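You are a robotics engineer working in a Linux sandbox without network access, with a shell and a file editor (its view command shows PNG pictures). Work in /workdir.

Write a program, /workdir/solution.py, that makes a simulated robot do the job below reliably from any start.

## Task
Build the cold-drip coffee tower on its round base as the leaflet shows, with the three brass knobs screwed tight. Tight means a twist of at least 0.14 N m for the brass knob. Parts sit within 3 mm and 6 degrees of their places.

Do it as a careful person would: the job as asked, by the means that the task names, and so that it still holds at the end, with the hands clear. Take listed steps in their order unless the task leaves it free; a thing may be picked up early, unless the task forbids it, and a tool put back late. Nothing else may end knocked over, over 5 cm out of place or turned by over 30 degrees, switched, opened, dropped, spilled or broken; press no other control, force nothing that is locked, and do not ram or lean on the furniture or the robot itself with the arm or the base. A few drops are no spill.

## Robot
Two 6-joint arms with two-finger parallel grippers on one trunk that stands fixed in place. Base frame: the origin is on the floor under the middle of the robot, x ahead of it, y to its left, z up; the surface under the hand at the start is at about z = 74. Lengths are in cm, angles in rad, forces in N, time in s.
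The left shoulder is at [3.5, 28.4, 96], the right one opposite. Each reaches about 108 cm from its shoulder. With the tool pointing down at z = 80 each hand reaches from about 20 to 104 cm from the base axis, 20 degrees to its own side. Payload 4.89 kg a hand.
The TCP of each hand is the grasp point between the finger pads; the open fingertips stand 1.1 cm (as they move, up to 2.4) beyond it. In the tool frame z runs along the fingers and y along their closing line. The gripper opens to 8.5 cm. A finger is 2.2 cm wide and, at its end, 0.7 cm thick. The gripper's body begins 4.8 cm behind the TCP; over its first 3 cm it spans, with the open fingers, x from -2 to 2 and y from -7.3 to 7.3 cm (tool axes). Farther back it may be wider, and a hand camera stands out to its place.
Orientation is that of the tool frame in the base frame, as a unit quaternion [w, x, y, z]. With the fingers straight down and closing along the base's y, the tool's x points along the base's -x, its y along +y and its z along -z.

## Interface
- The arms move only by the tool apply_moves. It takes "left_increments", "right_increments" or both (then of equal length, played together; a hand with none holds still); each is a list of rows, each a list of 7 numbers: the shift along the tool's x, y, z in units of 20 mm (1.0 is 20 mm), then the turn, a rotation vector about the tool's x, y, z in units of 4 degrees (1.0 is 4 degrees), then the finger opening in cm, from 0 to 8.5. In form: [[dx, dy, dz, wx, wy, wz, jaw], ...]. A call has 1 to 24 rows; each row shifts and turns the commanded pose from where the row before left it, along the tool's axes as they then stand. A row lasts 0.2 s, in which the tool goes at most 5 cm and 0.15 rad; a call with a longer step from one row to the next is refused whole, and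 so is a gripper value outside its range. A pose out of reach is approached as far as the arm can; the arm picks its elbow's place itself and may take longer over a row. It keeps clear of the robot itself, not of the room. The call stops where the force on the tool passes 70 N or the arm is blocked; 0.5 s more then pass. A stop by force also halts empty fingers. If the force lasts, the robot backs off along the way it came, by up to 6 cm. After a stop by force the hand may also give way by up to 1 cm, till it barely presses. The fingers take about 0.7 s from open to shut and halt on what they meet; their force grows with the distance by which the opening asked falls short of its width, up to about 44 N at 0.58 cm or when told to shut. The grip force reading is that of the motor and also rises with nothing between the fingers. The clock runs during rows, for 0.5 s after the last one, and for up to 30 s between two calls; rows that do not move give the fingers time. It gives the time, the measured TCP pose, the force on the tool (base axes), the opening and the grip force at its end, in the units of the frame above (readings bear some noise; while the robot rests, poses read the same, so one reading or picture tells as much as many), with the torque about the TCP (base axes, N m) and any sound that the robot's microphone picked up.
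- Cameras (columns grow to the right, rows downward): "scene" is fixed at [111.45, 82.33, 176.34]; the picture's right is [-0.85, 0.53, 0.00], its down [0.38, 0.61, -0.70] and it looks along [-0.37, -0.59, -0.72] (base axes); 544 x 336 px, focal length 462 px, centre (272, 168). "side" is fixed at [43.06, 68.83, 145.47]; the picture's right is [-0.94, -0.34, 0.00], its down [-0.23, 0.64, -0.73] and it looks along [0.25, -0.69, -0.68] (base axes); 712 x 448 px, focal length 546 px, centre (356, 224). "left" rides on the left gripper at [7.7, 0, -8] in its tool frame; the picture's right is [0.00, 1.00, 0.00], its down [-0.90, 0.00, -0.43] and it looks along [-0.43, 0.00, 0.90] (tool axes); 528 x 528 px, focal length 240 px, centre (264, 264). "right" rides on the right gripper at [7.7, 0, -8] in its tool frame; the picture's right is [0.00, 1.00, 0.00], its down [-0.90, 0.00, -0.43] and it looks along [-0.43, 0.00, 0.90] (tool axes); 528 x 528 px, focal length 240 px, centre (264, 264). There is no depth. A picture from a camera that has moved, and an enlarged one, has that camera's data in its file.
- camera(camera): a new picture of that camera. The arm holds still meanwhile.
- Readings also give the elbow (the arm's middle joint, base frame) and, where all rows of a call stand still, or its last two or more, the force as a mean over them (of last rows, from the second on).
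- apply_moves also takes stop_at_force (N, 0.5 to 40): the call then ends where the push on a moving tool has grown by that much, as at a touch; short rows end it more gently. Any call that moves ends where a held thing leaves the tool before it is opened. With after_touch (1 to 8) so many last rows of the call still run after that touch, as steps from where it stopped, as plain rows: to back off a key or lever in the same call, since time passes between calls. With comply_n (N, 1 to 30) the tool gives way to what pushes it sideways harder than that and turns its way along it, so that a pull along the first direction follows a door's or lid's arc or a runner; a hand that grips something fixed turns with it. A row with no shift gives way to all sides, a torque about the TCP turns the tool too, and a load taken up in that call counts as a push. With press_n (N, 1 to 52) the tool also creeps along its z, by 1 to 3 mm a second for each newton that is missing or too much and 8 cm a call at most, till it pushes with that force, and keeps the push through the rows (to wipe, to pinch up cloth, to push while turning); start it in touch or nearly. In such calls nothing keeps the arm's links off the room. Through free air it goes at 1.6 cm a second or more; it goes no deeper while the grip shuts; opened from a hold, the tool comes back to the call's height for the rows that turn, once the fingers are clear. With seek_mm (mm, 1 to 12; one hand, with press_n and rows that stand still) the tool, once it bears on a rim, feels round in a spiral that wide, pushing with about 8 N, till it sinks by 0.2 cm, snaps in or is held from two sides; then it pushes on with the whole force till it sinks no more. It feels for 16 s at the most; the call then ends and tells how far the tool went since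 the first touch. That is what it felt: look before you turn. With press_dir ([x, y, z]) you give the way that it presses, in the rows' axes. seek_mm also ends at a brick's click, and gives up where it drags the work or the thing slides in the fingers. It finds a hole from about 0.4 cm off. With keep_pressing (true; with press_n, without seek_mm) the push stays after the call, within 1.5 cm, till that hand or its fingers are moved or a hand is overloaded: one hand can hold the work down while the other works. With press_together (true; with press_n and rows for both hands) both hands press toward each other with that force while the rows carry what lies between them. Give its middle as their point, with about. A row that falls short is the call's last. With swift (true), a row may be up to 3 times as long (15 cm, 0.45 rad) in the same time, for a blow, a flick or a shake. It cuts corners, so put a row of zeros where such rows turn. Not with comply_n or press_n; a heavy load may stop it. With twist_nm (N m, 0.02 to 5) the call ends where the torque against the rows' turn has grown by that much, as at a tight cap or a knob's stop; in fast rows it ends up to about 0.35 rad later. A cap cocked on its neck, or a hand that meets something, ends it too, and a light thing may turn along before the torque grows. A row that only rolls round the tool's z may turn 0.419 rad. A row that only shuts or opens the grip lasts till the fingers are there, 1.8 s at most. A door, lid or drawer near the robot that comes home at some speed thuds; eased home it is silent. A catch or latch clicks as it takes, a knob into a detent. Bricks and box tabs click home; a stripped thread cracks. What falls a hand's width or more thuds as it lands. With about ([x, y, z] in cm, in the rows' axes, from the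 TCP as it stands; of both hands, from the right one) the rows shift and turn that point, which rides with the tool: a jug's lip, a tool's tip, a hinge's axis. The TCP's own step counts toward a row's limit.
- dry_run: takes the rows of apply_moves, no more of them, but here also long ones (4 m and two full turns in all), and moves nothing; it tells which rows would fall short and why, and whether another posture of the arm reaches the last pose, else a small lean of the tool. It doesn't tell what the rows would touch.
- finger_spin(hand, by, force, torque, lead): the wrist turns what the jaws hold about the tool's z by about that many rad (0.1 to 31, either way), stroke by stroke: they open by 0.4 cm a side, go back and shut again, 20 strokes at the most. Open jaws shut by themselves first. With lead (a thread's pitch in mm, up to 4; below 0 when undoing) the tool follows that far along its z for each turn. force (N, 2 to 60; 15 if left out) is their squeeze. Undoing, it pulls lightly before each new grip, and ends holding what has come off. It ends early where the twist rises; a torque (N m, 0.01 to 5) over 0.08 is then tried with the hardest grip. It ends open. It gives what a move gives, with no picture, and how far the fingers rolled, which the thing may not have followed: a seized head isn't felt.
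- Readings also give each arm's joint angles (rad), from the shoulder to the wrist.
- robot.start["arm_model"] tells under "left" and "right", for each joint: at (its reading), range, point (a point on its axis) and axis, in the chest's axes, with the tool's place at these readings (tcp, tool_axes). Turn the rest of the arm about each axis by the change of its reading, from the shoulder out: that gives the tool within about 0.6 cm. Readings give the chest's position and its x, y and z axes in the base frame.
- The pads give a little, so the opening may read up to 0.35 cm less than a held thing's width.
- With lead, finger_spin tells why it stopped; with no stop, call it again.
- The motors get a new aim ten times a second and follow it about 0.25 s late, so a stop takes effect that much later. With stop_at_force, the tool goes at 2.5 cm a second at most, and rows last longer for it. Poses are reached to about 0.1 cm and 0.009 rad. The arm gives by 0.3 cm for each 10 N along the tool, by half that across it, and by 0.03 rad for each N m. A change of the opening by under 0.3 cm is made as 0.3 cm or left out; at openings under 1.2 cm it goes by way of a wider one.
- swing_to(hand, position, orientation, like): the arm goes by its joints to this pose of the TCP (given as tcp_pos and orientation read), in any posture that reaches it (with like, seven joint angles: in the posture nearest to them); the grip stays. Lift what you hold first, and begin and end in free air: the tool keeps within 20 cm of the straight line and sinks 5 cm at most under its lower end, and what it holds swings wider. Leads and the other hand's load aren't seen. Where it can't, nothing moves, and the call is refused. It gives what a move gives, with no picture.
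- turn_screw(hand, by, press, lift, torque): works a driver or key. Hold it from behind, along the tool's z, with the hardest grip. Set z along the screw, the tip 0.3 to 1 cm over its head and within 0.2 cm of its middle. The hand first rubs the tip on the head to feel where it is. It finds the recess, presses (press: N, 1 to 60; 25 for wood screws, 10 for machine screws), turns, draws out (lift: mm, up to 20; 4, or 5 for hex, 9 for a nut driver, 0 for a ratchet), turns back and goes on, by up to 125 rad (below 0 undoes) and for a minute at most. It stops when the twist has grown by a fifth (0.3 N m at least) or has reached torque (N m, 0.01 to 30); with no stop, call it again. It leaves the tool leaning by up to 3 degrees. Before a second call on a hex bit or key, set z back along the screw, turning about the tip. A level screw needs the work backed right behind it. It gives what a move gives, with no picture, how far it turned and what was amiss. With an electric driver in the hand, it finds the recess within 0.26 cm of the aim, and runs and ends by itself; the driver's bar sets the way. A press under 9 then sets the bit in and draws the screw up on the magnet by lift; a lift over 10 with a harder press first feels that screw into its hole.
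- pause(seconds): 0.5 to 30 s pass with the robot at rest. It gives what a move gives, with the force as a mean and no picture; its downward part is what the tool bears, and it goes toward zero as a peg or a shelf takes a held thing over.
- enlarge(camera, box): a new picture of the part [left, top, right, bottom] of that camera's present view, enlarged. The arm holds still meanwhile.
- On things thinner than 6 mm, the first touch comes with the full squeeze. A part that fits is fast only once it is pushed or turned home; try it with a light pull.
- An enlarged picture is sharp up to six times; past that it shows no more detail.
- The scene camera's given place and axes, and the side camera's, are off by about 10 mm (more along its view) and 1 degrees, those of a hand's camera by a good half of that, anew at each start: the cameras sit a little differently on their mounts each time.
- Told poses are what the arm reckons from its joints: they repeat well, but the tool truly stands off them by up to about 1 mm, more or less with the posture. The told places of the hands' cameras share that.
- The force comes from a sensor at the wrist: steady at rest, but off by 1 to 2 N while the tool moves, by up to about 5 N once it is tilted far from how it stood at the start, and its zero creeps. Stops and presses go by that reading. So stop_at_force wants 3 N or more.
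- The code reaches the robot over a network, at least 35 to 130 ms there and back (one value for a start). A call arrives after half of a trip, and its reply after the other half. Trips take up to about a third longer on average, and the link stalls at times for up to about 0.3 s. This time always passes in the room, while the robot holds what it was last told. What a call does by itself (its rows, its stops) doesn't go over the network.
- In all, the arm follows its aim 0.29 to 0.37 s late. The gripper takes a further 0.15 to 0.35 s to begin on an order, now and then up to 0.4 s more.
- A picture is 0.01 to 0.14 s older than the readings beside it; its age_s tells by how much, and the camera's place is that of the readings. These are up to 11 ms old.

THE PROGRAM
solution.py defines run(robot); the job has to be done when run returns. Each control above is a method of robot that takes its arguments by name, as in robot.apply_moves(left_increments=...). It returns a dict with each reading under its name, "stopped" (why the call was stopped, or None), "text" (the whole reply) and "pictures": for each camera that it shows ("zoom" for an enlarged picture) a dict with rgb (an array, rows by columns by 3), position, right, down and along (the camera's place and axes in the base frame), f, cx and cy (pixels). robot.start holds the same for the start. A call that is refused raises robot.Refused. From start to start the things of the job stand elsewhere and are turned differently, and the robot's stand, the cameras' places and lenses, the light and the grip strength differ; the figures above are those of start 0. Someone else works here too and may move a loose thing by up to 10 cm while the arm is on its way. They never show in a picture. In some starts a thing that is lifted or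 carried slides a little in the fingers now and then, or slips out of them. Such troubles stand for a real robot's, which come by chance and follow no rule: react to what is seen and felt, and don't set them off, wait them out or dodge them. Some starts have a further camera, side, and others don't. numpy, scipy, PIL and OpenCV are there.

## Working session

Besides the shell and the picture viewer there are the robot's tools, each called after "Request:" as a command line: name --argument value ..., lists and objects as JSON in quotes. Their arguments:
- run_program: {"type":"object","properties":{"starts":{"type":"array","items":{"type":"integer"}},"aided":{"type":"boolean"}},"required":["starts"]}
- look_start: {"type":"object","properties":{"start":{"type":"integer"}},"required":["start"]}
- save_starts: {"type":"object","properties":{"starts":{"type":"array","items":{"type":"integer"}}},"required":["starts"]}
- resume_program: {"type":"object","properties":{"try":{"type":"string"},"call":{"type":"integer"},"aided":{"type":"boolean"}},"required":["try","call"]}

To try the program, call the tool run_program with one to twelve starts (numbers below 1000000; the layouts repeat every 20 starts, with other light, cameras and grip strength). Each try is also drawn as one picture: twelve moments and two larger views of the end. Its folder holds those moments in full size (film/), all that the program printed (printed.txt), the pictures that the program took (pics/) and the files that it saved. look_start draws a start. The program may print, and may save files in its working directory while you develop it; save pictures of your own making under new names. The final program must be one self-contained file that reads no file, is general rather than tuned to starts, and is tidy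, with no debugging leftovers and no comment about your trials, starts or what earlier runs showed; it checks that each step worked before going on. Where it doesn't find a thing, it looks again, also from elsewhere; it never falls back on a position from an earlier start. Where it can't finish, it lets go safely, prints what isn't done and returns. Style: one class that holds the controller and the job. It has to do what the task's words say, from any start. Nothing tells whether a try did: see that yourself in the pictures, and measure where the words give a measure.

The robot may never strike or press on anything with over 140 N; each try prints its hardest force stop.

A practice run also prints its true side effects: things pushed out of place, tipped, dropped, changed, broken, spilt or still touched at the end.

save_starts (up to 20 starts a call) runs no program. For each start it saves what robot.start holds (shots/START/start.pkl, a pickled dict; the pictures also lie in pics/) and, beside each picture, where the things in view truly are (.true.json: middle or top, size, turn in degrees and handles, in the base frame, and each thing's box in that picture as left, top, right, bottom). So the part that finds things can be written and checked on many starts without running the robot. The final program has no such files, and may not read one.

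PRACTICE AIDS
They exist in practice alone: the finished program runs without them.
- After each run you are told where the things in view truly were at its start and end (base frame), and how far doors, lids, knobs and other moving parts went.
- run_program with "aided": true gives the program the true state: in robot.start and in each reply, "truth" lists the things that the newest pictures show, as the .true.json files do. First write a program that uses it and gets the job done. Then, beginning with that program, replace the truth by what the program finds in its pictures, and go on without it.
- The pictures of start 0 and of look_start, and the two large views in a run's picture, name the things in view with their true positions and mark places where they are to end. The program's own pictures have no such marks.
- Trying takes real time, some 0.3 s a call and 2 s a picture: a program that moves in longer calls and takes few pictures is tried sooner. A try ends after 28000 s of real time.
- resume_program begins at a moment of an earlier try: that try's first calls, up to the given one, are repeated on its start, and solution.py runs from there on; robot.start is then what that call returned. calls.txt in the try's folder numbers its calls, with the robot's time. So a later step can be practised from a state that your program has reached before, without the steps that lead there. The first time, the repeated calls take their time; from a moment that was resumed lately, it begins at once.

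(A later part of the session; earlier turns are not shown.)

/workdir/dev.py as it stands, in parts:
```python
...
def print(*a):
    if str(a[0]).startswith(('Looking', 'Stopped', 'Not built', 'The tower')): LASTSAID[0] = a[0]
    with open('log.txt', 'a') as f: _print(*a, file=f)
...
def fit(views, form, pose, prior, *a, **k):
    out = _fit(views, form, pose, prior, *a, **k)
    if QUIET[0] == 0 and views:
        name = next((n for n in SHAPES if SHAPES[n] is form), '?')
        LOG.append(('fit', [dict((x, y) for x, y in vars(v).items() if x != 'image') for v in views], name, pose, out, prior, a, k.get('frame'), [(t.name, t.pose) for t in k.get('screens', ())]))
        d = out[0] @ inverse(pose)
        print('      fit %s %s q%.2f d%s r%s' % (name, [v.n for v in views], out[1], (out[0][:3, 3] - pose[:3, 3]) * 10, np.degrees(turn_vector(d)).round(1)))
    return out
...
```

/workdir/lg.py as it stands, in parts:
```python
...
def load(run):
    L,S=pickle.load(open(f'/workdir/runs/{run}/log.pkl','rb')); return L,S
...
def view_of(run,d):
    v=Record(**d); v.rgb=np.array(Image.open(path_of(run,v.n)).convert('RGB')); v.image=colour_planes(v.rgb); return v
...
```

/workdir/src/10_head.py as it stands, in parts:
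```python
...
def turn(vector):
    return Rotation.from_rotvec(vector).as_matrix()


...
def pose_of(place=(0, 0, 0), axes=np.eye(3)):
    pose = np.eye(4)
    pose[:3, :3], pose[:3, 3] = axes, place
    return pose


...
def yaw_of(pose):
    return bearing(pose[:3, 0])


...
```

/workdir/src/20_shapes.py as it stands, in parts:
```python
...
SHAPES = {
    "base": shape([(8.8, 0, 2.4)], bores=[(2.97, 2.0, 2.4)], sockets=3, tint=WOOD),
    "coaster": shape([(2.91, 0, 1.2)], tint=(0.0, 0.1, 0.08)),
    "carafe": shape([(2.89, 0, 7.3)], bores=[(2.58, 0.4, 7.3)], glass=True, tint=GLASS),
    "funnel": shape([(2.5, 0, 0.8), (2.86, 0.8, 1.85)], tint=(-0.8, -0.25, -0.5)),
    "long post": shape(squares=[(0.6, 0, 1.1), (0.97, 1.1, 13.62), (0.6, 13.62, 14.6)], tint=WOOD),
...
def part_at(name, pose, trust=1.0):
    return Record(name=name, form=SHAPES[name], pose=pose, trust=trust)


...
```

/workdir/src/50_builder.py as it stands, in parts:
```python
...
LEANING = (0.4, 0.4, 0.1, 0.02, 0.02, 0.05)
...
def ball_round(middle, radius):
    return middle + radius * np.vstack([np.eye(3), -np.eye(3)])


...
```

```bash
cd /workdir && cat sm.sh rec.sh && ./sm.sh 024 | cut -c1-200 | tail -90
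```

```text
#!/bin/bash
# summary of a run's logs
for d in /workdir/runs/$1_start*; do echo "--- $(basename $d): $(grep -c CHECK $d/log.txt) checks; caught: $(grep -o 'CAUGHT.*' $d/log.txt | cut -c8- | uniq -c | tr -s ' \n' ' ')"; grep -a "^Looking\|^Stopped\|^Not built\|^The tower\|SLID\|Error\|^calls\|^ended" $d/log.txt | uniq | cut -c1-150 | head -${2:-12}; done
#!/bin/bash
# recoveries in a run: from each trouble to the next CHECK
awk '/^FORCED|^Looking/{on=1} on&&/FORCED|NEAR|RELOC|DRAG|NO WAY|^Looking|^Stopped|REJECTED|CHECK|^==|CAUGHT|SLID/{print} /tower moved/&&!/0\. 0\. 0\./{print} /CHECK/&&!/REJ/{on=0}' /workdir/runs/$1/log.txt | sed 's/ cpu[ 0-9]*/ /; s/  */ /g; s/-0\. /0 /g; s/\. / /g; s/\.\]/]/g; s/\[ /[/g' | cut -c1-150 | head -${2:-40}
--- 024_start307: 6 checks; caught:  17 middle shelf 
    SLID hand coaster q0.88 mm[ 2.4  1.5 -1.8] r[-0.   0.4  0. ]
    SLID hand middle shelf q0.75 mm[-0.8  1.4 -0.8] r[ 0.2  7.4 -0.3]
ended: too many catches
calls 340 real 1062 s cpu 64
--- 024_start308: 20 checks; caught: 
    SLID hand long post q0.88 mm[ 1.6 -0.  -3.6] r[-0.2 -0.1  0.1]
Looking again: the middle shelf slipped out of the fingers.
    SLID hand short post q0.87 mm[ 0.4 -0.2 -2.5] r[-0.3 -0.2  0.1]
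    SLID hand short post q0.92 mm[-0.3  0.2 -3.2] r[ 0.  -0.1 -0. ]
    SLID hand knob q0.86 mm[ 1.4 -0.2 -2. ] r[-0.  -4.5 -0. ]
Looking again: the flask lid slipped out of the fingers.
The tower is built and its knobs are tight.
calls 891 real 4394 s cpu 196
--- 024_start309: 12 checks; caught: 
Looking again: the brew cylinder is not where it was.
    SLID hand brew cylinder q0.65 mm[ 1.2  0.2 -2.6] r[-0.   0.3  0. ]
Looking again: the short post slipped out of the fingers.
Stopped: the short post could not be built in.
Not built in: short post, top shelf, knob, knob, knob, flask, valve stem, flask lid.
calls 706 real 3930 s cpu 1383
--- 024_start310: 20 checks; caught:  1 carafe 1 brew cylinder 
Looking again: the carafe slipped out of the fingers.
Looking again: the knob slipped out of the fingers.
    SLID hand knob q0.92 mm[ 0.1  0.3 -2.4] r[-0.  -5.2 -0. ]
The tower is built and its knobs are tight.
calls 763 real 3276 s cpu 159
--- 024_start311: 18 checks; caught: 
Looking again: the short post slipped out of the fingers.
Looking again: the valve stem slipped out of the fingers.
ended: last
calls 803 real 4592 s cpu 993
--- 024_start312: 16 checks; caught:  1 brew cylinder 
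    SLID hand brew cylinder q0.67 mm[ 0.9  1.  -2.9] r[ 0.5 -0.4  0. ]
    SLID hand knob q0.90 mm[ 1.8 -0.  -2.3] r[-0.   0.6 -0. ]
Looking again: the knob slipped out of the fingers.
Stopped: the knob could not be built in.
Not built in: knob, flask, valve stem, flask lid.
calls 798 real 3647 s cpu 553
```

```bash
cd /workdir && sed -n '/== long post/,$p' runs/024_start307/log.txt | cut -c1-190 | grep -v "^   #" | head -100
```

```text
== long post #151 t290 cpu37 left grade 15.5 pick [62.9 25.2 89. ] lean [0. 0.] yaw -10 goal [71.9  9.4 75.3] axis [ 0. -0.  1.] lean [-0.  0.] yaw -66
      fit long post [153] q0.95 d[1.13 1.92 0.  ] r[-0.   0.   0.5]
      fit long post [156] q0.97 d[0.02 0.09 0.01] r[-0.   0.   0.2]
      gap 2.00 F[-0.3, -0.1, 0.3]
      joint base [161, 162] q0.79 d[ 1.21 -1.28  0.04] r[-0.  -0.  -0.3] 
      joint long post [161, 162] q0.86 d[0.15 0.41 0.56] r[ 0.3  0.1 -0. ] 0.77
         hand long post q0.86 mm[-0.6  0.9 -1.6] r[-0.2  0.   0. ]
      joint base [164, 165] q0.79 d[ 0.13 -0.13 -0.18] r[-0. -0. -0.] 
      joint long post [164, 165] q0.85 d[ 0.3  -0.39 -0.54] r[-0.  0. -0.] 0.78
         hand long post q0.85 mm[-0.5  0.2  0.5] r[0. 0. 0.]
      over seat 0.49 
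      over seat 0.13 
      release over seat 0.13
      joint base [174, 175] q0.81 d[-0.46  0.08 -0.3 ] r[-0. -0.  0.] 
      joint long post [174, 175] q0.88 d[-0.33  0.19  0.25] r[ 0.3  0.  -0.3] 0.81
   CHECK long post q0.88 mm[ 0.02 -0.15  0.46] lean 0.0 
== long post #175 t326 cpu40 left grade 16.4 pick [61.9 19.3 89. ] lean [0. 0.] yaw -10 goal [70.9 -1.4 75.3] axis [-0.  0.  1.] lean [ 0. -0.] yaw -36
      fit long post [177] q0.95 d[1.29 1.68 0.  ] r[-0.   0.   0.5]
      fit long post [180] q0.97 d[0.29 0.46 0.  ] r[-0.   0.   0.3]
      gap 2.00 F[0.0, -0.1, 0.1]
      joint base [185, 186] q0.78 d[ 0.58 -0.03 -0.22] r[-0.  -0.   0.1] 
      joint long post [185, 186] q0.85 d[0.15 0.3  0.08] r[ 0.1 -0.   0. ] 0.78
         hand long post q0.85 mm[ 0.4  0.5 -1.4] r[-0.2 -0.  -0. ]
      joint base [188, 189] q0.80 d[-0.01  0.58 -0.12] r[-0.  -0.  -0.1] 
      joint long post [188, 189] q0.87 d[0.13 0.12 0.06] r[-0.  -0.1  0. ] 0.81
         hand long post q0.87 mm[ 0.2  0.1 -0.1] r[-0.1 -0.1 -0. ]
      over seat 0.47 
      over seat 0.16 
      release over seat 0.15
      joint base [197, 198] q0.82 d[-0.13 -0.62 -0.15] r[-0.  -0.   0.1] 
      joint long post [197, 198] q0.92 d[ 0.33 -0.61  0.92] r[-0.1  0.1 -0.1] 0.82
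   CHECK long post q0.92 mm[-0.26  0.17  1.02] lean 0.0 
== long post #198 t362 cpu43 left grade 17.3 pick [63.9 31.1 89. ] lean [0. 0.] yaw -10 goal [80.8  2.9 75.3] axis [-0.  0.  1.] lean [-0. -0.] yaw -6
      fit long post [200] q0.96 d[0.68 1.81 0.  ] r[-0.   0.   0.4]
      fit long post [203] q0.96 d[0.4  0.19 0.01] r[-0.   0.   0.3]
      gap 2.00 F[-0.3, -0.2, 0.1]
      joint base [208, 209] q0.74 d[-0.71  0.05  0.57] r[-0.  -0.   0.1] 
      joint long post [208, 209] q0.80 d[0.1  0.15 0.09] r[ 0. -0. -0.] 0.75
         hand long post q0.80 mm[ 1.5  0.5 -1.7] r[-0.1 -0.2  0.1]
      joint base [211, 212] q0.79 d[-0.05  0.3  -0.24] r[-0.  -0.   0.1] 
      joint long post [211, 212] q0.77 d[ 0.53  0.11 -0.61] r[ 0.  -0.2 -0. ] 0.78
         hand long post q0.77 mm[-0.   0.1  0.6] r[-0.  -0.2  0. ]
      over seat 0.48 
      over seat 0.09 
      release over seat 0.09
      joint base [221, 222] q0.82 d[-0.22 -0.07  0.1 ] r[-0. -0.  0.] 
      joint long post [221, 222] q0.86 d[-0.16 -0.1   0.59] r[-0.1 -0.1 -1. ] 0.81
   CHECK long post q0.86 mm[ 0.08 -0.02  0.45] lean 0.0 
      joint base [224, 225] q0.83 d[ 0.33 -0.13 -0.9 ] r[ 0. -0.  0.] 
      joint coaster [224, 225] q0.81 d[-0.37  0.21 -1.  ] r[-0.7 -0.1 -0. ] 0.83
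   inspect coaster q0.81 mm[ 0.02 -0.44  1.4 ] lean 0.0 
      joint base [226, 227] q0.83 d[ 0.02  0.19 -0.16] r[ 0. -0. -0.] 
      joint carafe [226, 227] q0.67 d[ 1.75 -0.36 -3.08] r[ 0.1 -0.4  0. ] 0.83
   inspect carafe q0.67 mm[-0.74 -0.53  0.78] lean 0.0 
      joint carafe [228, 229] q0.72 d[-0.41 -0.41  0.24] r[-0. -0.  0.] 
      joint funnel [228, 229] q0.79 d[ 1.66 -0.52 -2.38] r[ 0.1 -0.3  0. ] 0.80
   inspect funnel q0.79 mm[0.25 0.16 0.22] lean 0.0 
      joint base [230, 231] q0.82 d[-0.06 -0.08 -0.07] r[ 0. -0. -0.] 
      joint long post [230, 231] q0.87 d[ 0.07 -0.22 -1.6 ] r[-0.2 -0.1 -0. ] 0.81
   inspect long post q0.87 mm[-0.77 -0.51  0.25] lean 0.0 
      joint base [232, 233] q0.80 d[0.04 0.08 0.09] r[ 0. -0. -0.] 
      joint long post [232, 233] q0.89 d[-0.61  0.77 -1.01] r[-0.3 -0.1  0.2] 0.80
   inspect long post q0.89 mm[-0.1  -0.36  0.96] lean 0.0 
      joint base [234, 235] q0.80 d[-0.08 -0.14  0.01] r[ 0. -0. -0.] 
      joint long post [234, 235] q0.88 d[ 0.41  0.1  -1.24] r[-0.3 -0.3 -0. ] 0.79
   inspect long post q0.88 mm[ 0.01 -0.36  0.88] lean 0.0 
      fit long post [238] q0.92 d[-0.31  1.21  0.  ] r[-0.  -0.  -0.2]
      fit long post [238] q0.82 d[ 0.19 -0.22  0.  ] r[-0.  0. -1.]
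      fit long post [238] q0.88 d[0.37 0.06 0.  ] r[-0.  -0.   0.4]
== middle shelf #238 t416 cpu51 left grade 17.3 pick [86.5 21.9 77.7] lean [-1.  3.] yaw -14 goal [74.6  3.6 88.8] axis [0. 0. 1.] lean [0. 0.] yaw -6
      fit middle shelf [240] q0.49 d[0.62 4.07 0.14] r[0.  0.6 0.3]
      fit middle shelf [243] q0.57 d[0.95 0.2  0.08] r[-0.1  0.1  0. ]
      gap 5.88 F[-0.3, 0.1, 0.2]
      joint long post [248, 249] q0.81 d[ 0.02 -0.21 -0.02] r[0.  0.  0.1] 0.82 0.78
      joint middle shelf [248, 249] q0.75 d[-0.01  0.51  0.3 ] r[ 0.  -0.1  0.4] 0.75 0.80 0.86
    SLID hand middle shelf q0.75 mm[-0.8  1.4 -0.8] r[ 0.2  7.4 -0.3]
      joint long post [251, 252] q0.80 d[ 0.03 -0.08 -0.01] r[-0. -0. -0.] 0.79 0.90
      joint middle shelf [251, 252] q0.73 d[0.01 0.25 0.48] r[-0.  -0.2  0.3] 0.83 0.79 0.91
         hand middle shelf q0.73 mm[-0.3  0.3 -0.5] r[-0.  -0.2 -0.3]
      over seat 1.29 CAUGHT middle shelf
      joint long post [259, 260] q0.79 d[0.09 0.2  0.03] r[-0.  0. -0.] 0.78 0.89
      joint middle shelf [259, 260] q0.73 d[-0.06  0.1   0.27] r[ 0.  -0.   0.4] 0.86 0.78 0.89
         hand middle shelf q0.73 mm[-0.4  0.3  0.3] r[-0.   0.  -0.5]
      over seat 1.24 CAUGHT middle shelf
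      over seat 1.29 CAUGHT middle shelf
      over seat 1.27 CAUGHT middle shelf
      over seat 1.26 CAUGHT middle shelf
      over seat 1.26 CAUGHT middle shelf
      over seat 1.28 CAUGHT middle shelf
      over seat 1.23 CAUGHT middle shelf
      joint long post [292, 293] q0.81 d[-0.03  0.22  0.03] r[-0. -0. -0.] 0.76 0.89
      joint middle shelf [292, 293] q0.75 d[-0.01  0.03  0.08] r[ 0.  -0.  -0.1] 0.80 0.76 0.88
         hand middle shelf q0.75 mm[0.1 0.2 0.3] r[-0.1 -0.1  0.4]
      over seat 1.23 CAUGHT middle shelf
      over seat 1.22 CAUGHT middle shelf
      over seat 1.21 CAUGHT middle shelf
      over seat 1.18 CAUGHT middle shelf
      over seat 1.22 CAUGHT middle shelf
      over seat 1.23 CAUGHT middle shelf
      over seat 1.23 CAUGHT middle shelf
```

```bash
cd /workdir && cat lg.py && python3 lg.py 024_start307 240 243 251 252
```

```text
from dv import *
def load(run):
    L,S=pickle.load(open(f'/workdir/runs/{run}/log.pkl','rb')); return L,S
import functools,os
@functools.cache
def paths(run):
    ns=[e[1] for e in load(run)[0] if e[0]=='call' and e[2]=='enlarge']
    fs=sorted(glob.glob(f'/workdir/runs/{run}/pics/*_zoom.png'),key=lambda f:int(os.path.basename(f).split('_')[0]))
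    if len(fs)!=len(ns): print('count',len(fs),len(ns))
    return dict(zip(ns[::-1],fs[::-1]))
def path_of(run,n): return paths(run)[n]
def view_of(run,d):
    v=Record(**d); v.rgb=np.array(Image.open(path_of(run,v.n)).convert('RGB')); v.image=colour_planes(v.rgb); return v
def views(run,L): return {e[1]['n']:e[1] for e in L if e[0]=='view'}
def show(run,ns,w=None,cols=4,scale=1):
    L,S=load(run); ims=[]
    for n in ns:
        fs=[e for e in L if e[0]=='fit' and any(v['n']==n for v in e[1])]
        if not fs: ims.append(view_of(run,views(run,L)[n]).rgb); continue
        a=None
        for e in fs:
            v=view_of(run,[v for v in e[1] if v['n']==n][0])
            if a is not None: v.rgb=a
            a=draw(v,[(SHAPES[e[2]],e[4][0])],1,[part_at(*t) for t in e[8]])
        ims.append(a)
    grid([i[::-1,::-1] for i in ims],min(cols,len(ims)),w=w)
if __name__=='__main__':
    import sys; show(sys.argv[1],[int(x) for x in sys.argv[2:]],cols=3 if len(sys.argv)<9 else 4,w=None if len(sys.argv)<9 else 440)
```

View /workdir/v/a.png

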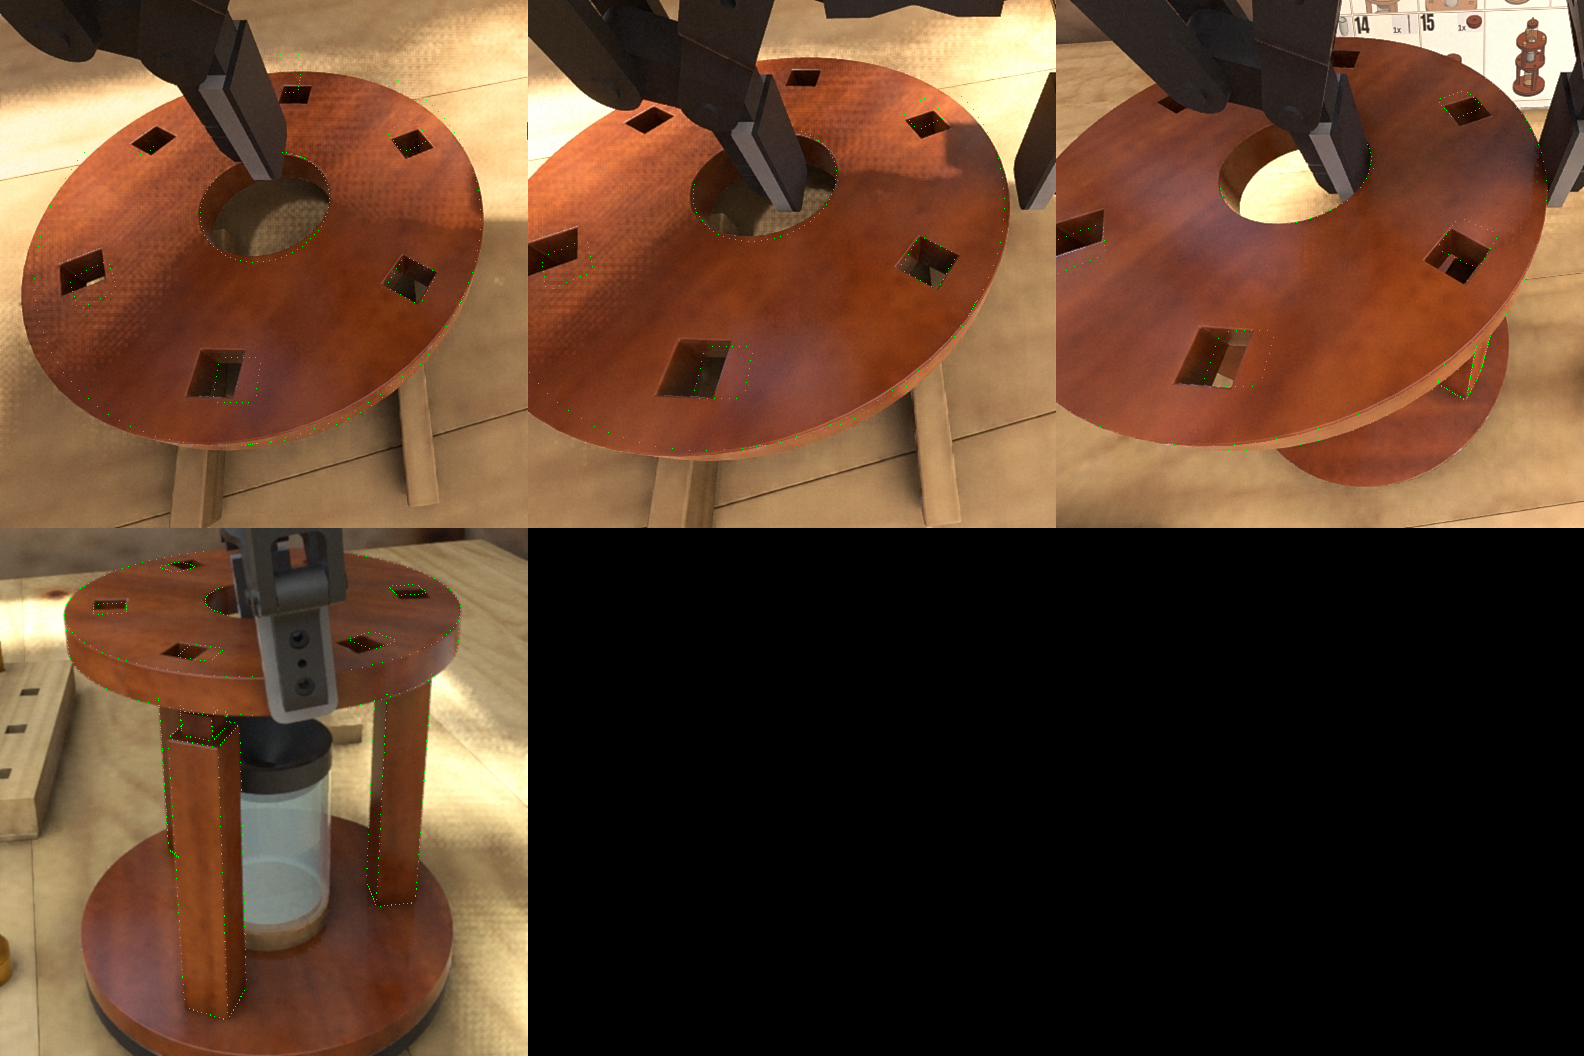

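```bash
cd /workdir && cat src/30_vision.py
```

```text
# ---------------------------------------------------------------- seeing

CAMERA_PLACE = np.array([7.7, 0.0, -8.0])   # in the tool's frame
CAMERA_PITCH = 0.445                        # between its line of sight and the tool's z
CAMERA = pose_of(CAMERA_PLACE, turn(-Y * CAMERA_PITCH) @ turn(Z * np.pi / 2))
PICTURE_SIZE, FOCAL_LENGTH = 528, 240
ARM_TO_ARM = (0.15,) * 3 + (0.005,) * 3     # how far the two arms' reckonings may disagree
COLOUR_WEIGHTS = (1.0, 1.4, 1.4)
FAINT = 0.08                                # the step in a picture that counts as half an edge


def colour_planes(rgb):
    """Brightness, redness and yellowness, on log scales so that shade leaves the last two alone."""
    r, g, b = np.moveaxis(np.log(cv2.GaussianBlur(rgb.astype(np.float32), (0, 0), 0.8) + 12), -1, 0)
    return np.dstack([(r + g + b) / 3, r - g, g - b])


def project(view, points):
    local = carry(inverse(view.pose), points)
    return view.middle + view.f * local[..., :2] / np.maximum(local[..., 2:], 1e-3)


def sample(view, points, image=None):
    """The colours at which a view shows points, and which of them lie in the picture."""
    pixels = (project(view, points) - 0.5).astype(np.float32)
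    colours = cv2.remap(view.image if image is None else image, pixels.reshape(len(pixels), -1, 2), None,
                        cv2.INTER_LINEAR, borderMode=cv2.BORDER_REPLICATE)
    return colours.reshape(*pixels.shape[:-1], -1), ((pixels > 1) & (pixels < PICTURE_SIZE - 2)).all(-1)


def edge_field(colours):
    """The edges in a picture: their strength times the cosine and the sine of twice their direction."""
    dx, dy = (cv2.Sobel(colours, -1, *order, scale=0.25) * np.float32(COLOUR_WEIGHTS) for order in ((1, 0), (0, 1)))
    xx, yy, xy = (dx * dx).sum(2), (dy * dy).sum(2), (dx * dy).sum(2)
    return np.dstack([xx - yy, 2 * xy]) / (xx + yy + np.float32(FAINT ** 2))[..., None]


def behind_fingers(view, points):
    """Which points the camera's own gripper hides."""
    to_tool = inverse(view.tool)
    eye, local = carry(to_tool, view.pose[:3, 3]), carry(to_tool, points)
    hidden = np.zeros(local.shape[:-1], bool)
    for x in (2.0, 1.2, 0.4, -0.4, -1.2):
        share = (eye[0] - x) / np.maximum(eye[0] - local[..., 0], 1e-6)
        y, z = (np.abs(eye[1] + share * (local[..., 1] - eye[1])), eye[2] + share * (local[..., 2] - eye[2]))
        tip = tip_length(view.gap)
        pad = (x < 1.5) & (z < tip + 0.1) & (y > view.gap / 2 - 0.05) & (y < view.gap / 2 + 1.6)
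        links = (z < tip - 3.2) & ((y > view.gap / 2 - 0.1 + 0.7 * np.minimum(z - tip + 4.5, 0)) | (z < -4.3))
        hidden |= (share < 1) & (pad | links)
    return hidden


def behind_other_arm(view, points):
    middles, radii = view.other_arm
    sights, middles = points - view.pose[:3, 3], middles[0] - view.pose[:3, 3]
    along = np.minimum(unit(sights) @ middles.T, norm(sights)[:, None])
    aside = norm(middles) ** 2 - 2 * along * (unit(sights) @ middles.T) + along ** 2
    return ((aside < (1.1 * radii + 0.25) ** 2) & (along > 0)).any(1)


def seen_edges(view, form, pose, screens=()):
    """The edge points of a part that a view shows, with their directions along and across the edge."""
    eye = view.pose[:3, 3]
    points, along = outline(form, carry(inverse(pose), eye))
    points, along = carry(pose, points), along @ pose[:3, :3].T
    across = np.cross(unit(points - eye), along)
    keep = (norm(across) > 0.2) & ~behind_fingers(view, points) & ~behind_other_arm(view, points)
    for screen in screens:
        if norm(screen.pose[:3, 3] - pose[:3, 3]) < 30:
            lines = carry(inverse(screen.pose), sight_lines(points[keep], eye))
            within_glass = screen.form.glass & (norm(lines[:, 0, :2]) < screen.form.radius)
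            keep[keep] = within_glass | (depth_in(screen.form, lines).max(1) < 0.03)
    return points[keep], along[keep], unit(across[keep])


def find_edges(view, points, along, across, reach):
    """For each model point, the offset of the best edge across it within reach, and its strength (0 to 1)."""
    pixel = norm(points - view.pose[:3, 3]).mean() / view.f
    reach = max(reach, 1.5 * pixel)
    step = max(0.6 * pixel, reach / 16)
    count = int(np.ceil(reach / step))
    offsets = np.arange(-count - 3, count + 4) * step
    line = points[:, None] + offsets[:, None] * across[:, None]
    colours, inside = zip(*(sample(view, line + s * along[:, None]) for s in (-0.07, 0.0, 0.07)))
    profile = np.mean(colours, 0) * COLOUR_WEIGHTS
    steps = norm(profile[:, 4:] - profile[:, :-4])
    before, here, after = steps[:, :-2], steps[:, 1:-1], steps[:, 2:]
    strength = here ** 2 / (here ** 2 + FAINT ** 2) * ((here >= before) & (here > after))
    merit = np.sqrt(here) * strength * np.exp(-2 * (offsets[3:-3] / reach) ** 2)
    best = (np.arange(len(points)), merit.argmax(1))
    fine = 0.5 * (after - before)[best] / np.maximum((2 * here - before - after)[best], 1e-6)
    return offsets[3:-3][best[1]] + step * np.clip(fine, -0.5, 0.5), strength[best] * inside[1].all(1), inside[1].all(1)


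def edge_equations(view, form, pose, reach, screens=()):
    """One view's evidence on a part's pose: edge points, directions across, offsets and weights."""
    points, along, across = seen_edges(view, form, pose, screens)
    if len(points):
        offset, strength, inside = find_edges(view, points, along, across, reach)
        return points[inside], across[inside], offset[inside], strength[inside]
    return points, across, np.zeros(0), np.zeros(0)


def robust_step(rows, offsets, weights, scale, prior, drift):
    """Least squares that discounts outliers; drift is how far the unknowns have left their priors."""
    step = np.zeros(rows.shape[1])
    stiffness = 1 / np.square(prior)
    for width in (2.0, 1.2, 0.8, 0.8):
        w = weights / (1 + ((offsets - rows @ step) / (width * scale)) ** 2) ** 2 / (9 * scale ** 2)
        step = np.linalg.solve((rows.T * w) @ rows + np.diag(stiffness), (rows.T * w) @ offsets - stiffness * drift)
    return step


def nudged(pose, step, frame):
    """A pose after a shift and a turn, both given in the axes and about the origin of a frame."""
    pose = frame @ pose_of(step[:3], turn(step[3:6])) @ inverse(frame) @ pose
    return pose_of(pose[:3, 3], turn(turn_vector(pose)))


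def motion_rows(points, across, frame):
    """How far edge points move across their edges for a small shift and turn in a frame."""
    return np.hstack([across @ frame[:3, :3], np.cross(points - frame[:3, 3], across) @ frame[:3, :3]])


def fit(views, form, pose, prior, reaches=(0.6, 0.4, 0.25, 0.15, 0.1, 0.1), frame=None, screens=()):
    """Fits a part's pose to the edges in views; returns it with the share of its edges that were found.

    prior holds how far it may be off in shift and turn, along the axes of frame.
    """
    drift, quality = np.zeros(6), 0.0
    for reach in reaches if views else ():
        about = pose_of(carry(pose, form.height / 2 * Z)) if frame is None else frame
        found = [edge_equations(view, form, pose, reach, screens) for view in views]
        points, across, offsets, weights = (np.concatenate(column) for column in zip(*found))
        if len(points) < 12:
            return pose, 0.0
        rows = motion_rows(points, across, about)
        step = robust_step(rows, offsets, weights, 0.4 * reach, np.asarray(prior), drift)
        pose, drift = nudged(pose, step, about), drift + step
        quality = np.mean(weights * (np.abs(offsets - rows @ step) < 0.07))
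    return pose, quality


def fit_jointly(own, side, unknowns, screens, reaches=(0.4, 0.3, 0.2, 0.15, 0.1)):
    """Fits parts to two views at once, and with them how far the side view's arm is off from the other.

    Each unknown is a part, a prior and the frame of that prior. The parts' poses and trusts are updated.
    """
    parts, priors, frames = zip(*unknowns)
    priors, frames = np.concatenate([*priors, ARM_TO_ARM]), [*frames, pose_of(own.tool[:3, 3])]
    drift = np.zeros(len(priors))
    for reach in reaches:
        found = []
        for (index, part), view in product(enumerate(parts), (own, side)):
            points, across, offsets, weights = edge_equations(view, part.form, part.pose, reach, without(screens, part))
            rows = np.zeros((len(points), len(frames), 6))
            rows[:, index] = motion_rows(points, across, frames[index])
            rows[:, -1] = -motion_rows(points, across, frames[-1]) * (view is side)
            found.append((rows.reshape(-1, len(priors)), offsets, weights, np.full(len(points), index)))
        rows, offsets, weights, owners = (np.concatenate(column) for column in zip(*found))
        step = robust_step(rows, offsets, weights, 0.4 * reach, priors, drift)
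        for thing, frame, nudge in zip([*parts, side], frames, step.reshape(-1, 6)):
            thing.pose = nudged(thing.pose, nudge, frame)
        drift += step
    matched = weights * (np.abs(offsets - rows @ step) < 0.07)
    for index, part in enumerate(parts):
        part.trust = matched[owners == index].sum() / max(np.sum(owners == index), 12)


def slid_poses(views, part, pads, screens, count):
    """The poses to which a part has most likely slid and swung between the pads of a gripper."""
    slides = np.array([(x, 0, z) for x, z in product(np.arange(-1.5, 1.51, 0.1), repeat=2)]) @ pads[:3, :3].T
    swings = np.arange(-0.4, 0.4, 0.12 / max(part.form.height, 2 * part.form.radius))
    moves = [pads @ pose_of(axes=turn(Y * swing)) @ inverse(pads) for swing in swings]
    scores = np.zeros((len(moves), len(slides)))
    for view in views:
        points, along, _ = seen_edges(view, part.form, part.pose, screens)
        points, along = points[::len(points) // 120 + 1], along[::len(points) // 120 + 1]
        field = cv2.GaussianBlur(edge_field(view.image), (0, 0), 0.05 * view.f / norm((pads - view.pose)[:3, 3]))
        for score, move in zip(scores, moves if len(points) else ()):
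            swung = carry(move, points)
            run = project(view, swung + 0.01 * along @ move[:3, :3].T) - project(view, swung)
            angles = 2 * np.arctan2(run[:, 0], -run[:, 1])
            edges, inside = sample(view, swung + slides[:, None], field)
            score += np.mean(inside * (edges[..., 0] * np.cos(angles) + edges[..., 1] * np.sin(angles)), 1)
    poses, probe = [], part.form.edges[::len(part.form.edges) // 12, :3]
    for index in np.argsort(-scores, axis=None)[:3000]:
        pose = shifted(moves[index // len(slides)] @ part.pose, slides[index % len(slides)])
        if len(poses) < count and all(norm(carry(pose, probe) - carry(other, probe)).max() > 0.45 for other in poses):
            poses.append(pose)
    return poses


# ---------------------------------------------------------------- finding

TABLE = 74.0
CELL = 0.25
ON_TABLE = (1, 1, 1e-3, 1e-4, 1e-4, 1e-4)       # priors for fit
TURNED_ON_TABLE = (1, 1, 1e-3, 1e-4, 1e-4, 0.2)
PROPPED = (1, 1, 1, 0.15, 0.15, 0.2)


def table_tint(views):
    """The colour of the table top in a camera's views: that of most of their tan pixels."""
    pixels = np.vstack([view.image[::4, ::4].reshape(-1, 3) for view in views])
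    return np.median(pixels[(pixels[:, 2] > 0.22) & (pixels[:, 1] < 0.45)], 0)


def level_grid(middle, half_sizes):
    xs, ys = (np.arange(m - h, m + h, CELL) for m, h in zip(middle, half_sizes))
    return np.dstack(np.broadcast_arrays(xs[:, None], ys[None], 0.0))


def plan_view(view, grid, z):
    """A view redrawn on a level plane, less the table's colour, and where it shows that plane."""
    colours, inside = sample(view, grid + z * Z)
    inside[inside] = ~behind_fingers(view, grid[inside] + z * Z)
    return colours - view.table.astype(np.float32), inside.astype(np.float32)


def ring_kernel(inner, outer):
    size = int(outer / CELL) + 2
    a, b = np.mgrid[-size:size + 1, -size:size + 1] * CELL
    r = np.hypot(a, b)
    kernel = np.clip((outer - r) / CELL + 0.5, 0, 1) * np.clip((r - inner) / CELL + 0.5 + (inner <= 0), 0, 1)
    return (kernel / kernel.sum()).astype(np.float32), np.arctan2(a, b)


def ring_mean(image, inner, outer):
    return cv2.filter2D(image, -1, ring_kernel(inner, outer)[0], borderType=cv2.BORDER_CONSTANT)


def roundness(colours, inside, radius, slack):
    """How well the edges of a plan view follow a circle about each of its cells."""
    kernel, angle = ring_kernel(radius - slack, radius + slack)
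    return sum(cv2.filter2D(field * inside, -1, (kernel * wave).astype(np.float32), borderType=cv2.BORDER_CONSTANT)
               for field, wave in zip(cv2.split(edge_field(colours)), (np.cos(2 * angle), np.sin(2 * angle))))


def face_of(form):
    """The ring (inner radius, outer radius, z) on which a standing part shows its own colour."""
    if form.glass:
        return 1.0, 0.8 * form.rounds[0][0], form.height / 2
    if form.dome:
        return 0.0, 0.8 * form.radius, form.height - form.dome
    return max([bore[0] + 0.1 for bore in form.bores], default=0.0), form.radius - 0.15, form.height


def likeness(form, colour):
    """How much a colour, taken relative to the table's, is that of a part (0 to 1)."""
    size = norm(form.tint[1:])
    along = colour[..., 1:] @ form.tint[1:] / size
    aside = colour[..., 1:] @ np.array([-form.tint[2], form.tint[1]]) / size
    miss = ((colour[..., 0] - form.tint[0]) / 0.6) ** 2 + ((along - size) / (0.03 + 0.45 * size)) ** 2
    return np.exp(-0.5 * (miss + (aside / (0.05 + 0.25 * size)) ** 2))


def peaks(score, grid, count, apart):
    score, places = score.copy(), []
    for _ in range(count):
        cell = np.unravel_index(score.argmax(), score.shape)
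        if score[cell] <= 0.02:
            break
        places.append(grid[cell])
        score[norm(grid - grid[cell]) < apart] = 0
    return places


def likely_places(views, form, grid, foot, count):
    """Where a round part may stand with its foot at a height, the likeliest place first."""
    inner, outer, face_z = face_of(form)
    radius, _, rim_z = max(form.rounds, key=lambda piece: piece[2])
    total, seen = 0.0, 0.0
    for view in views:
        colours, inside = plan_view(view, grid, foot + rim_z)
        if inside.any():
            edge = roundness(colours, inside, radius, 0.12 + 0.03 * radius)
            share = ring_mean(inside, 0, radius + 0.3)
            if face_z != rim_z:
                colours, inside = plan_view(view, grid, foot + face_z)
            tint = ring_mean(colours * inside[..., None], inner, outer) / (ring_mean(inside, inner, outer)[..., None] + 1e-3)
            total = total + share ** 2 * np.maximum(edge, 0) * (0.15 + likeness(form, tint))
            seen = seen + share ** 3
    return peaks(total / (seen + 0.4), grid, count, min(form.radius, 3.0)) if np.ndim(total) else []


def showing(views, form, pose):
    """The views that show most of a part."""
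    points = carry(pose, form.edges[::7, :3])
    return [v for v in views if np.mean(sample(v, points[None])[1] & ~behind_fingers(v, points)) > 0.7]


def colour_match(views, form, pose):
    inner, outer, z = face_of(form)
    points = carry(pose, np.linspace(inner, outer, 6)[1:-1, None, None] * radial(socket_angles(24)) + z * Z)
    matches = []
    for view in views:
        colours, inside = sample(view, points)
        inside &= ~behind_fingers(view, points)
        if inside.any():
            matches.append(likeness(form, np.median(colours[inside], 0) - view.table))
    return np.mean(matches) if matches else 0.0


def socket_yaw(views, form, pose):
    """The yaw at which the sockets of the base or a shelf fall on dark spots, and how dark the palest is."""
    angles = socket_angles(180)
    radii = SOCKET_RADIUS + np.linspace(-0.35, 0.35, 5)
    points = carry(pose, radii[:, None, None] * radial(angles) + form.height * Z)
    dark = []
    for view in views:
        colours, inside = sample(view, points)
        bright = colours[..., 0].mean(0)
        around = np.minimum(np.roll(bright, 6), np.roll(bright, -6))
        dark.append(np.where(inside.all(0), around - bright, np.nan))
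    dark = np.nansum(dark, 0) / np.maximum(np.isfinite(dark).sum(0), 1)
    dark = np.mean([np.roll(dark, k) for k in (-1, 0, 1)], 0).reshape(form.sockets, -1)
    best = np.minimum(dark, 0.5).mean(0).argmax()
    return angles[best], np.sort(dark[:, best])[form.sockets // 3]


def examine(views, name, pose):
    """Fits a part to where it roughly lies on the table; returns its pose and the trust in that (0 to 1)."""
    form = SHAPES[name]
    views = showing(views, form, pose)
    if not views:
        return pose, 0.0
    if not form.sockets:
        pose, quality = fit(views, form, pose, ON_TABLE, (0.4, 0.25, 0.15, 0.1))
        return pose, quality * np.sqrt(colour_match(views, form, pose))
    plain = shape(form.rounds, bores=form.bores)
    prior = (1, 1, 0.6, 1e-3, 1e-3, 0.2) if name == "base" else PROPPED
    leans = [0 * Z] if name == "base" else [0 * Z, *(0.15 * radial(socket_angles(3)))]
    pose, quality = max((fit(views, plain, pose @ pose_of(3 * norm(lean) * Z, turn(lean)), prior, (1, 0.8, 0.6, 0.4, 0.3))
                         for lean in leans), key=lambda result: result[1])
    for _ in range(2):
        pose = pose @ upright(0 * Z, socket_yaw(views, form, pose)[0])
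        pose, quality = fit(views, form, pose, prior, (0.6, 0.4, 0.25, 0.15, 0.1))
    six_holes = socket_yaw(views, SHAPES["middle shelf"], pose @ upright((form.height - 1.38) * Z))[1] > 0.15
    return pose, quality * (1.0 if six_holes == (form.sockets == 6) else 0.4)


def sightings_of(views, name, grid, table, count):
    """The places in a grid where a round part may be, as (trust, pose), the best first."""
    foot = table + (1.2 if "shelf" in name else 0.0)
    found = [examine(views, name, upright(place + foot * Z))[::-1]
             for place in likely_places(views, SHAPES[name], grid, foot, count)]
    return sorted(found, key=lambda sighting: -sighting[0])


def fit_mount(views, rough):
    """Finds how a hand's camera sits on its mount from views all round the base, whose pose is roughly known.

    Returns the mount, the base's pose and the share of its edges that they explain.
    """
    form, mount, drift, sighted = SHAPES["base"], np.eye(4), np.zeros(12), []
    base = upright([*rough[:2, 3], TABLE], yaw_of(rough))
    for view in views:
        for trust, pose in sightings_of([view], "base", level_grid(rough[:2, 3], (13, 13)), rough[2, 3], 1):
            if trust > 0.55:
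                pose = upright(pose[:3, 3], yaw_of(base) + wrap(yaw_of(pose) - yaw_of(base), 2 * np.pi / 3))
                sighted.append((view, inverse(view.pose) @ pose))
    if len(sighted) < 4:
        return mount, base, 0.0
    prior = np.array([2, 2, 0.08, 1e-3, 1e-3, 0.2] + [0.7] * 3 + [0.015] * 3)
    for stage, reach in enumerate((1.5, 0.6, 0.3, 0.2, 0.15, 0.1, 0.1, 0.1)):
        rows, offsets, weights = [], [], []
        for view, sighting in sighted:
            view.pose = view.told @ mount
            pose = view.pose @ sighting if stage < 3 else base
            points, across, offset, weight = edge_equations(view, form, pose, 0.1 if stage < 3 else reach)
            axes, arm = view.pose[:3, :3], points - view.pose[:3, 3]
            rows.append(np.hstack([across, np.cross(points - base[:3, 3], across),
                                   -across @ axes, -np.cross(arm, across) @ axes]))
            offsets.append(offset + np.sum(across * (points - carry(base @ inverse(pose), points)), 1))
            weights.append(weight)
        rows, offsets, weights = np.vstack(rows), np.concatenate(offsets), np.concatenate(weights)
        step = robust_step(rows, offsets, weights, 0.4 * reach, prior, drift)
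        base, mount = nudged(base, step, pose_of(base[:3, 3])), mount @ pose_of(step[6:9], turn(step[9:]))
        drift += step
    return mount, base, np.mean(weights * (np.abs(offsets - rows @ step) < 0.07))


def rack_pose(views, grid):
    """Where the rack stands, but for a half turn: where all views show wood at each of its six posts."""
    hull, seen = 1.0, 0
    for view in views:
        plans = [plan_view(view, grid, TABLE + z) for z in (4.5, 7.5, 10.5)]
        wood = np.min([np.clip(c[..., 1] / 0.2, 0, 1) * np.clip(-c[..., 0] / 0.2, 0, 1) for c, _ in plans], 0)
        inside = np.min([inside for _, inside in plans], 0)
        hull, seen = np.minimum(hull, np.where(inside > 0, ring_mean(wood, 0, 0.8), 1)), seen + inside
    hull = np.sqrt(np.maximum(hull * (seen >= 2), 0)).astype(np.float32)
    posts = [place for name, place in RACK if "post" in name]
    gaps = [(u, v, 0) for u in (-3, 3) for v in (-3, 0, 3)]
    best = (0.0, np.eye(4))
    for yaw in np.linspace(0, np.pi, 45, False):
        kernel = np.zeros((61, 61), np.float32)
        for places, weight in ((posts, 1), (gaps, -1)):
            kernel[tuple(np.round(carry(upright(0 * Z, yaw), places)[:, :2].T / CELL).astype(int) + 30)] = weight
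        score = cv2.filter2D(hull, -1, kernel, borderType=cv2.BORDER_CONSTANT)
        if score.max() > best[0]:
            best = (score.max(), upright(grid[np.unravel_index(score.argmax(), score.shape)] + TABLE * Z, yaw))
    return best[1]


def rack_parts(views, grid):
    """The rack, and the posts and the stem in it, the right way round."""
    rough, choices = rack_pose(views, grid), []
    for rack in (rough, rough @ upright(0 * Z, np.pi)):
        for reaches in ((0.9, 0.6, 0.35, 0.2), (0.5, 0.3, 0.2)):
            blocks = [part_at("rack", rack @ pose_of(u * X)) for u in (-3.0, 6.0)]
            posts = [part_at(name, rack @ pose_of(place)) for name, place in RACK[:6]]
            for post in posts:
                others = [other for other in blocks + posts if other is not post]
                post.pose, post.trust = fit(showing(views, post.form, post.pose), post.form, post.pose,
                                            TURNED_ON_TABLE, reaches, screens=others)
            rack = through([place for _, place in RACK[:6]], [post.pose[:3, 3] for post in posts],
                           [post.trust ** 3 + 1e-6 for post in posts])
        parts = [part_at(name, rack @ pose_of(place), np.mean([post.trust for post in posts])) for name, place in RACK]
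        choices.append((parts[0].trust, blocks, parts))
    return max(choices, key=lambda choice: choice[0])[1:]


def clutter_map(views, grid):
    """Which cells of a grid are anything but bare table."""
    odd, seen = 0.0, 0.0
    for view in views:
        colours, inside = plan_view(view, grid, TABLE)
        fine, coarse = (cv2.GaussianBlur(colours[..., 0], (0, 0), width) for width in (1.0, 3.0))
        odd = odd + inside * ((norm(colours[..., 1:]) > 0.16) | (np.abs(fine - coarse) > 0.09) | (coarse < -0.8))
        seen = seen + inside
    return (odd >= 0.6 * seen).astype(np.float32)
```

```bash
cd /workdir && grep -a "^identify" runs/024_start307/log.txt | cut -c1-400; cat off.py; cat > t71.py <<'E'
from off import *
import lg
run='024_start307'; L,S=lg.load(run)
for n in (240,243):
    e=[e for e in L if e[0]=='fit' and e[1][0]['n']==n][0]
    v=lg.view_of(run,e[1][0]); form=SHAPES[e[2]]; scr=[part_at(*t) for t in e[8]]
    pose=e[3] if n==240 else pose
    print('start',pose[:3,3],pose[:3,2],np.degrees(yaw_of(pose)))
    res=[]
    for vec in [0*Z,*ball_round(0,0.08)]:
        p,q=fit([v],form,pose@pose_of(axes=turn(vec)),LEANING,screens=scr); res.append((q,p))
        print(n,vec,'%.2f'%q,p[:3,3],p[:3,2],np.degrees(yaw_of(p)).round(1))
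    pose=max(res,key=lambda r:r[0])[1]
E
python3 t71.py
```

```text
identify [3, 5, 7, 9, 11, 13] middl[87.6 26.8]0.53 top s[ 80.6 -36.9]0.50 showe[ 63.1 -40.6]0.49 funne[ 56.8 -12. ]0.39 baske[ 55.7 -32. ]0.34 caraf[ 54.  -22.8]0.34 knob[61.3  5.2]0.32 flask[ 68.8 -13.1]0.31 knob[55.5  6.6]0.31 brew [56.8 -2.7]0.31 MISSING ['coaster', 'knob', 'flask'] coast[95. 19.]0.28 flask[ 64. -23.]0.27 knob[ 76. -15.]0.26
identify [34, 36, 38] coast[94.6 19.1]0.57 MISSING ['knob', 'flask'] knob[103.  14.]0.09 flask[92. 14.]0.09 flask[98. 23.]0.08
identify [43, 45, 47] flask[ 64.1 -23.2]0.57 MISSING ['knob'] knob[ 72. -25.]0.12
identify [49, 51, 53] knob[ 75.7 -15.3]0.74 MISSING [] 
from lg import *
import lg, dv
exec(open('/workdir/src/50_builder.py').read(), vars(dv))
from dv import *
def state(run,n=None):
    L,S=load(run); n=max(S) if n is None else n
    b=TowerBuilder.__new__(TowerBuilder); vars(b).update(pickle.loads(S[n]))
    old=isinstance(b.tower,list)
    if old: b.tower=dict(enumerate(b.tower)); b.failed_grips=[]; b.wary=False
    for p in b.things()+getattr(b,'lost',[])+[p for p in b.held.values() if p]: p.form=SHAPES[p.name]
    if getattr(b,'clutter',None) is not None: b.clutter=b.clutter.astype(np.float32)
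    for part in b.loose if old else (): b.clutter[norm((b.whole_table() - middle_of(part))[..., :2]) < spread_of(part) + 1] = bool(part.form.sockets)
    return b,L
def getviews(run,L,ns,b):
    V=views(run,L); out=[]
    for n in ns:
        v=view_of(run,V[n]); v.pose=v.told@b.mount[v.hand]; v.table=b.table_tint[v.hand]; out.append(v)
    return out
def say(p): return '%s mid%s axis%s q%.2f' % (p.name, middle_of(p).round(1), p.pose[:3, 2].round(2), p.trust)
def sayplan(p):
    if not p: return None
    s = steering(p.hand, p.part.pose @ p.grip); e = steering(p.hand, p.goal @ p.grip)
    return '%s %s grade %.1f grip z%.1f tilt %.0f pick %s lean %s yaw %.0f goal %s axis %s lean %s yaw %.0f' % (p.part.name, p.hand, p.grade, p.grip[2,3], np.degrees(np.arccos(-p.grip[2,2])), s[:3].round(1), np.degrees(s[3:5]).round(), np.degrees(s[5]), p.goal[:3, 3].round(1), p.goal[:3, 2].round(1), np.degrees(e[3:5]).round(), np.degrees(e[5]))
def tool_of(r,h):
    w,*v=r[h+'_orientation']; return pose_of(r[h+'_tcp_pos'],Rotation.from_quat([*v,w]).as_matrix())
def paths_of(L,lo,hi):
    last=None
    for e in L:
        if e[0]=='call' and 'left_orientation' in e[4]:
            if last and lo<=e[1]<=hi and e[2]=='apply_moves':
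                h='left' if 'left_increments' in e[3] else 'right'; P=[tool_of(last,h)]
                for r in e[3][h+'_increments']: P.append(P[-1]@pose_of(2*np.array(r[:3]),turn(np.radians(4*np.array(r[3:6])))))
                yield e[1],h,np.array(P),e[4]
            last=e[4]
start [87.56 26.77 75.5 ] [0.06 0.   1.  ] 46.441284104038125
240 [0. 0. 0.] 0.49 [87.63 27.18 75.52] [0.07 0.   1.  ] 46.8
240 [0.08 0.   0.  ] 0.62 [87.63 27.22 75.62] [ 0.13 -0.05  0.99] 45.6
240 [0.   0.08 0.  ] 0.54 [87.64 27.04 75.57] [0.1  0.05 0.99] 45.0
240 [0.   0.   0.08] 0.46 [87.74 27.15 75.52] [0.06 0.   1.  ] 52.1
240 [-0.08  0.    0.  ] 0.48 [87.61 27.08 75.5 ] [-0.    0.06  1.  ] 47.4
240 [ 0.   -0.08  0.  ] 0.51 [87.59 27.16 75.46] [-0.   -0.06  1.  ] 47.0
240 [ 0.    0.   -0.08] 0.55 [87.73 27.19 75.48] [ 0.06 -0.    1.  ] 41.1
start [87.63 27.22 75.62] [ 0.13 -0.05  0.99] 45.60252946546001
243 [0. 0. 0.] 0.71 [87.58 27.23 75.68] [ 0.14 -0.04  0.99] 45.8
243 [0.08 0.   0.  ] 0.66 [87.46 27.36 75.65] [ 0.19 -0.09  0.98] 47.2
243 [0.   0.08 0.  ] 0.97 [87.45 27.19 75.68] [ 0.2  -0.02  0.98] 44.9
243 [0.   0.   0.08] 0.64 [87.58 27.24 75.69] [ 0.14 -0.04  0.99] 50.6
243 [-0.08  0.    0.  ] 0.57 [87.71 27.19 75.64] [ 0.08 -0.    1.  ] 46.0
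243 [ 0.   -0.08  0.  ] 0.57 [87.81 27.28 75.63] [ 0.08 -0.1   0.99] 46.5
243 [ 0.    0.   -0.08] 0.80 [87.56 27.23 75.66] [ 0.15 -0.03  0.99] 43.3
```

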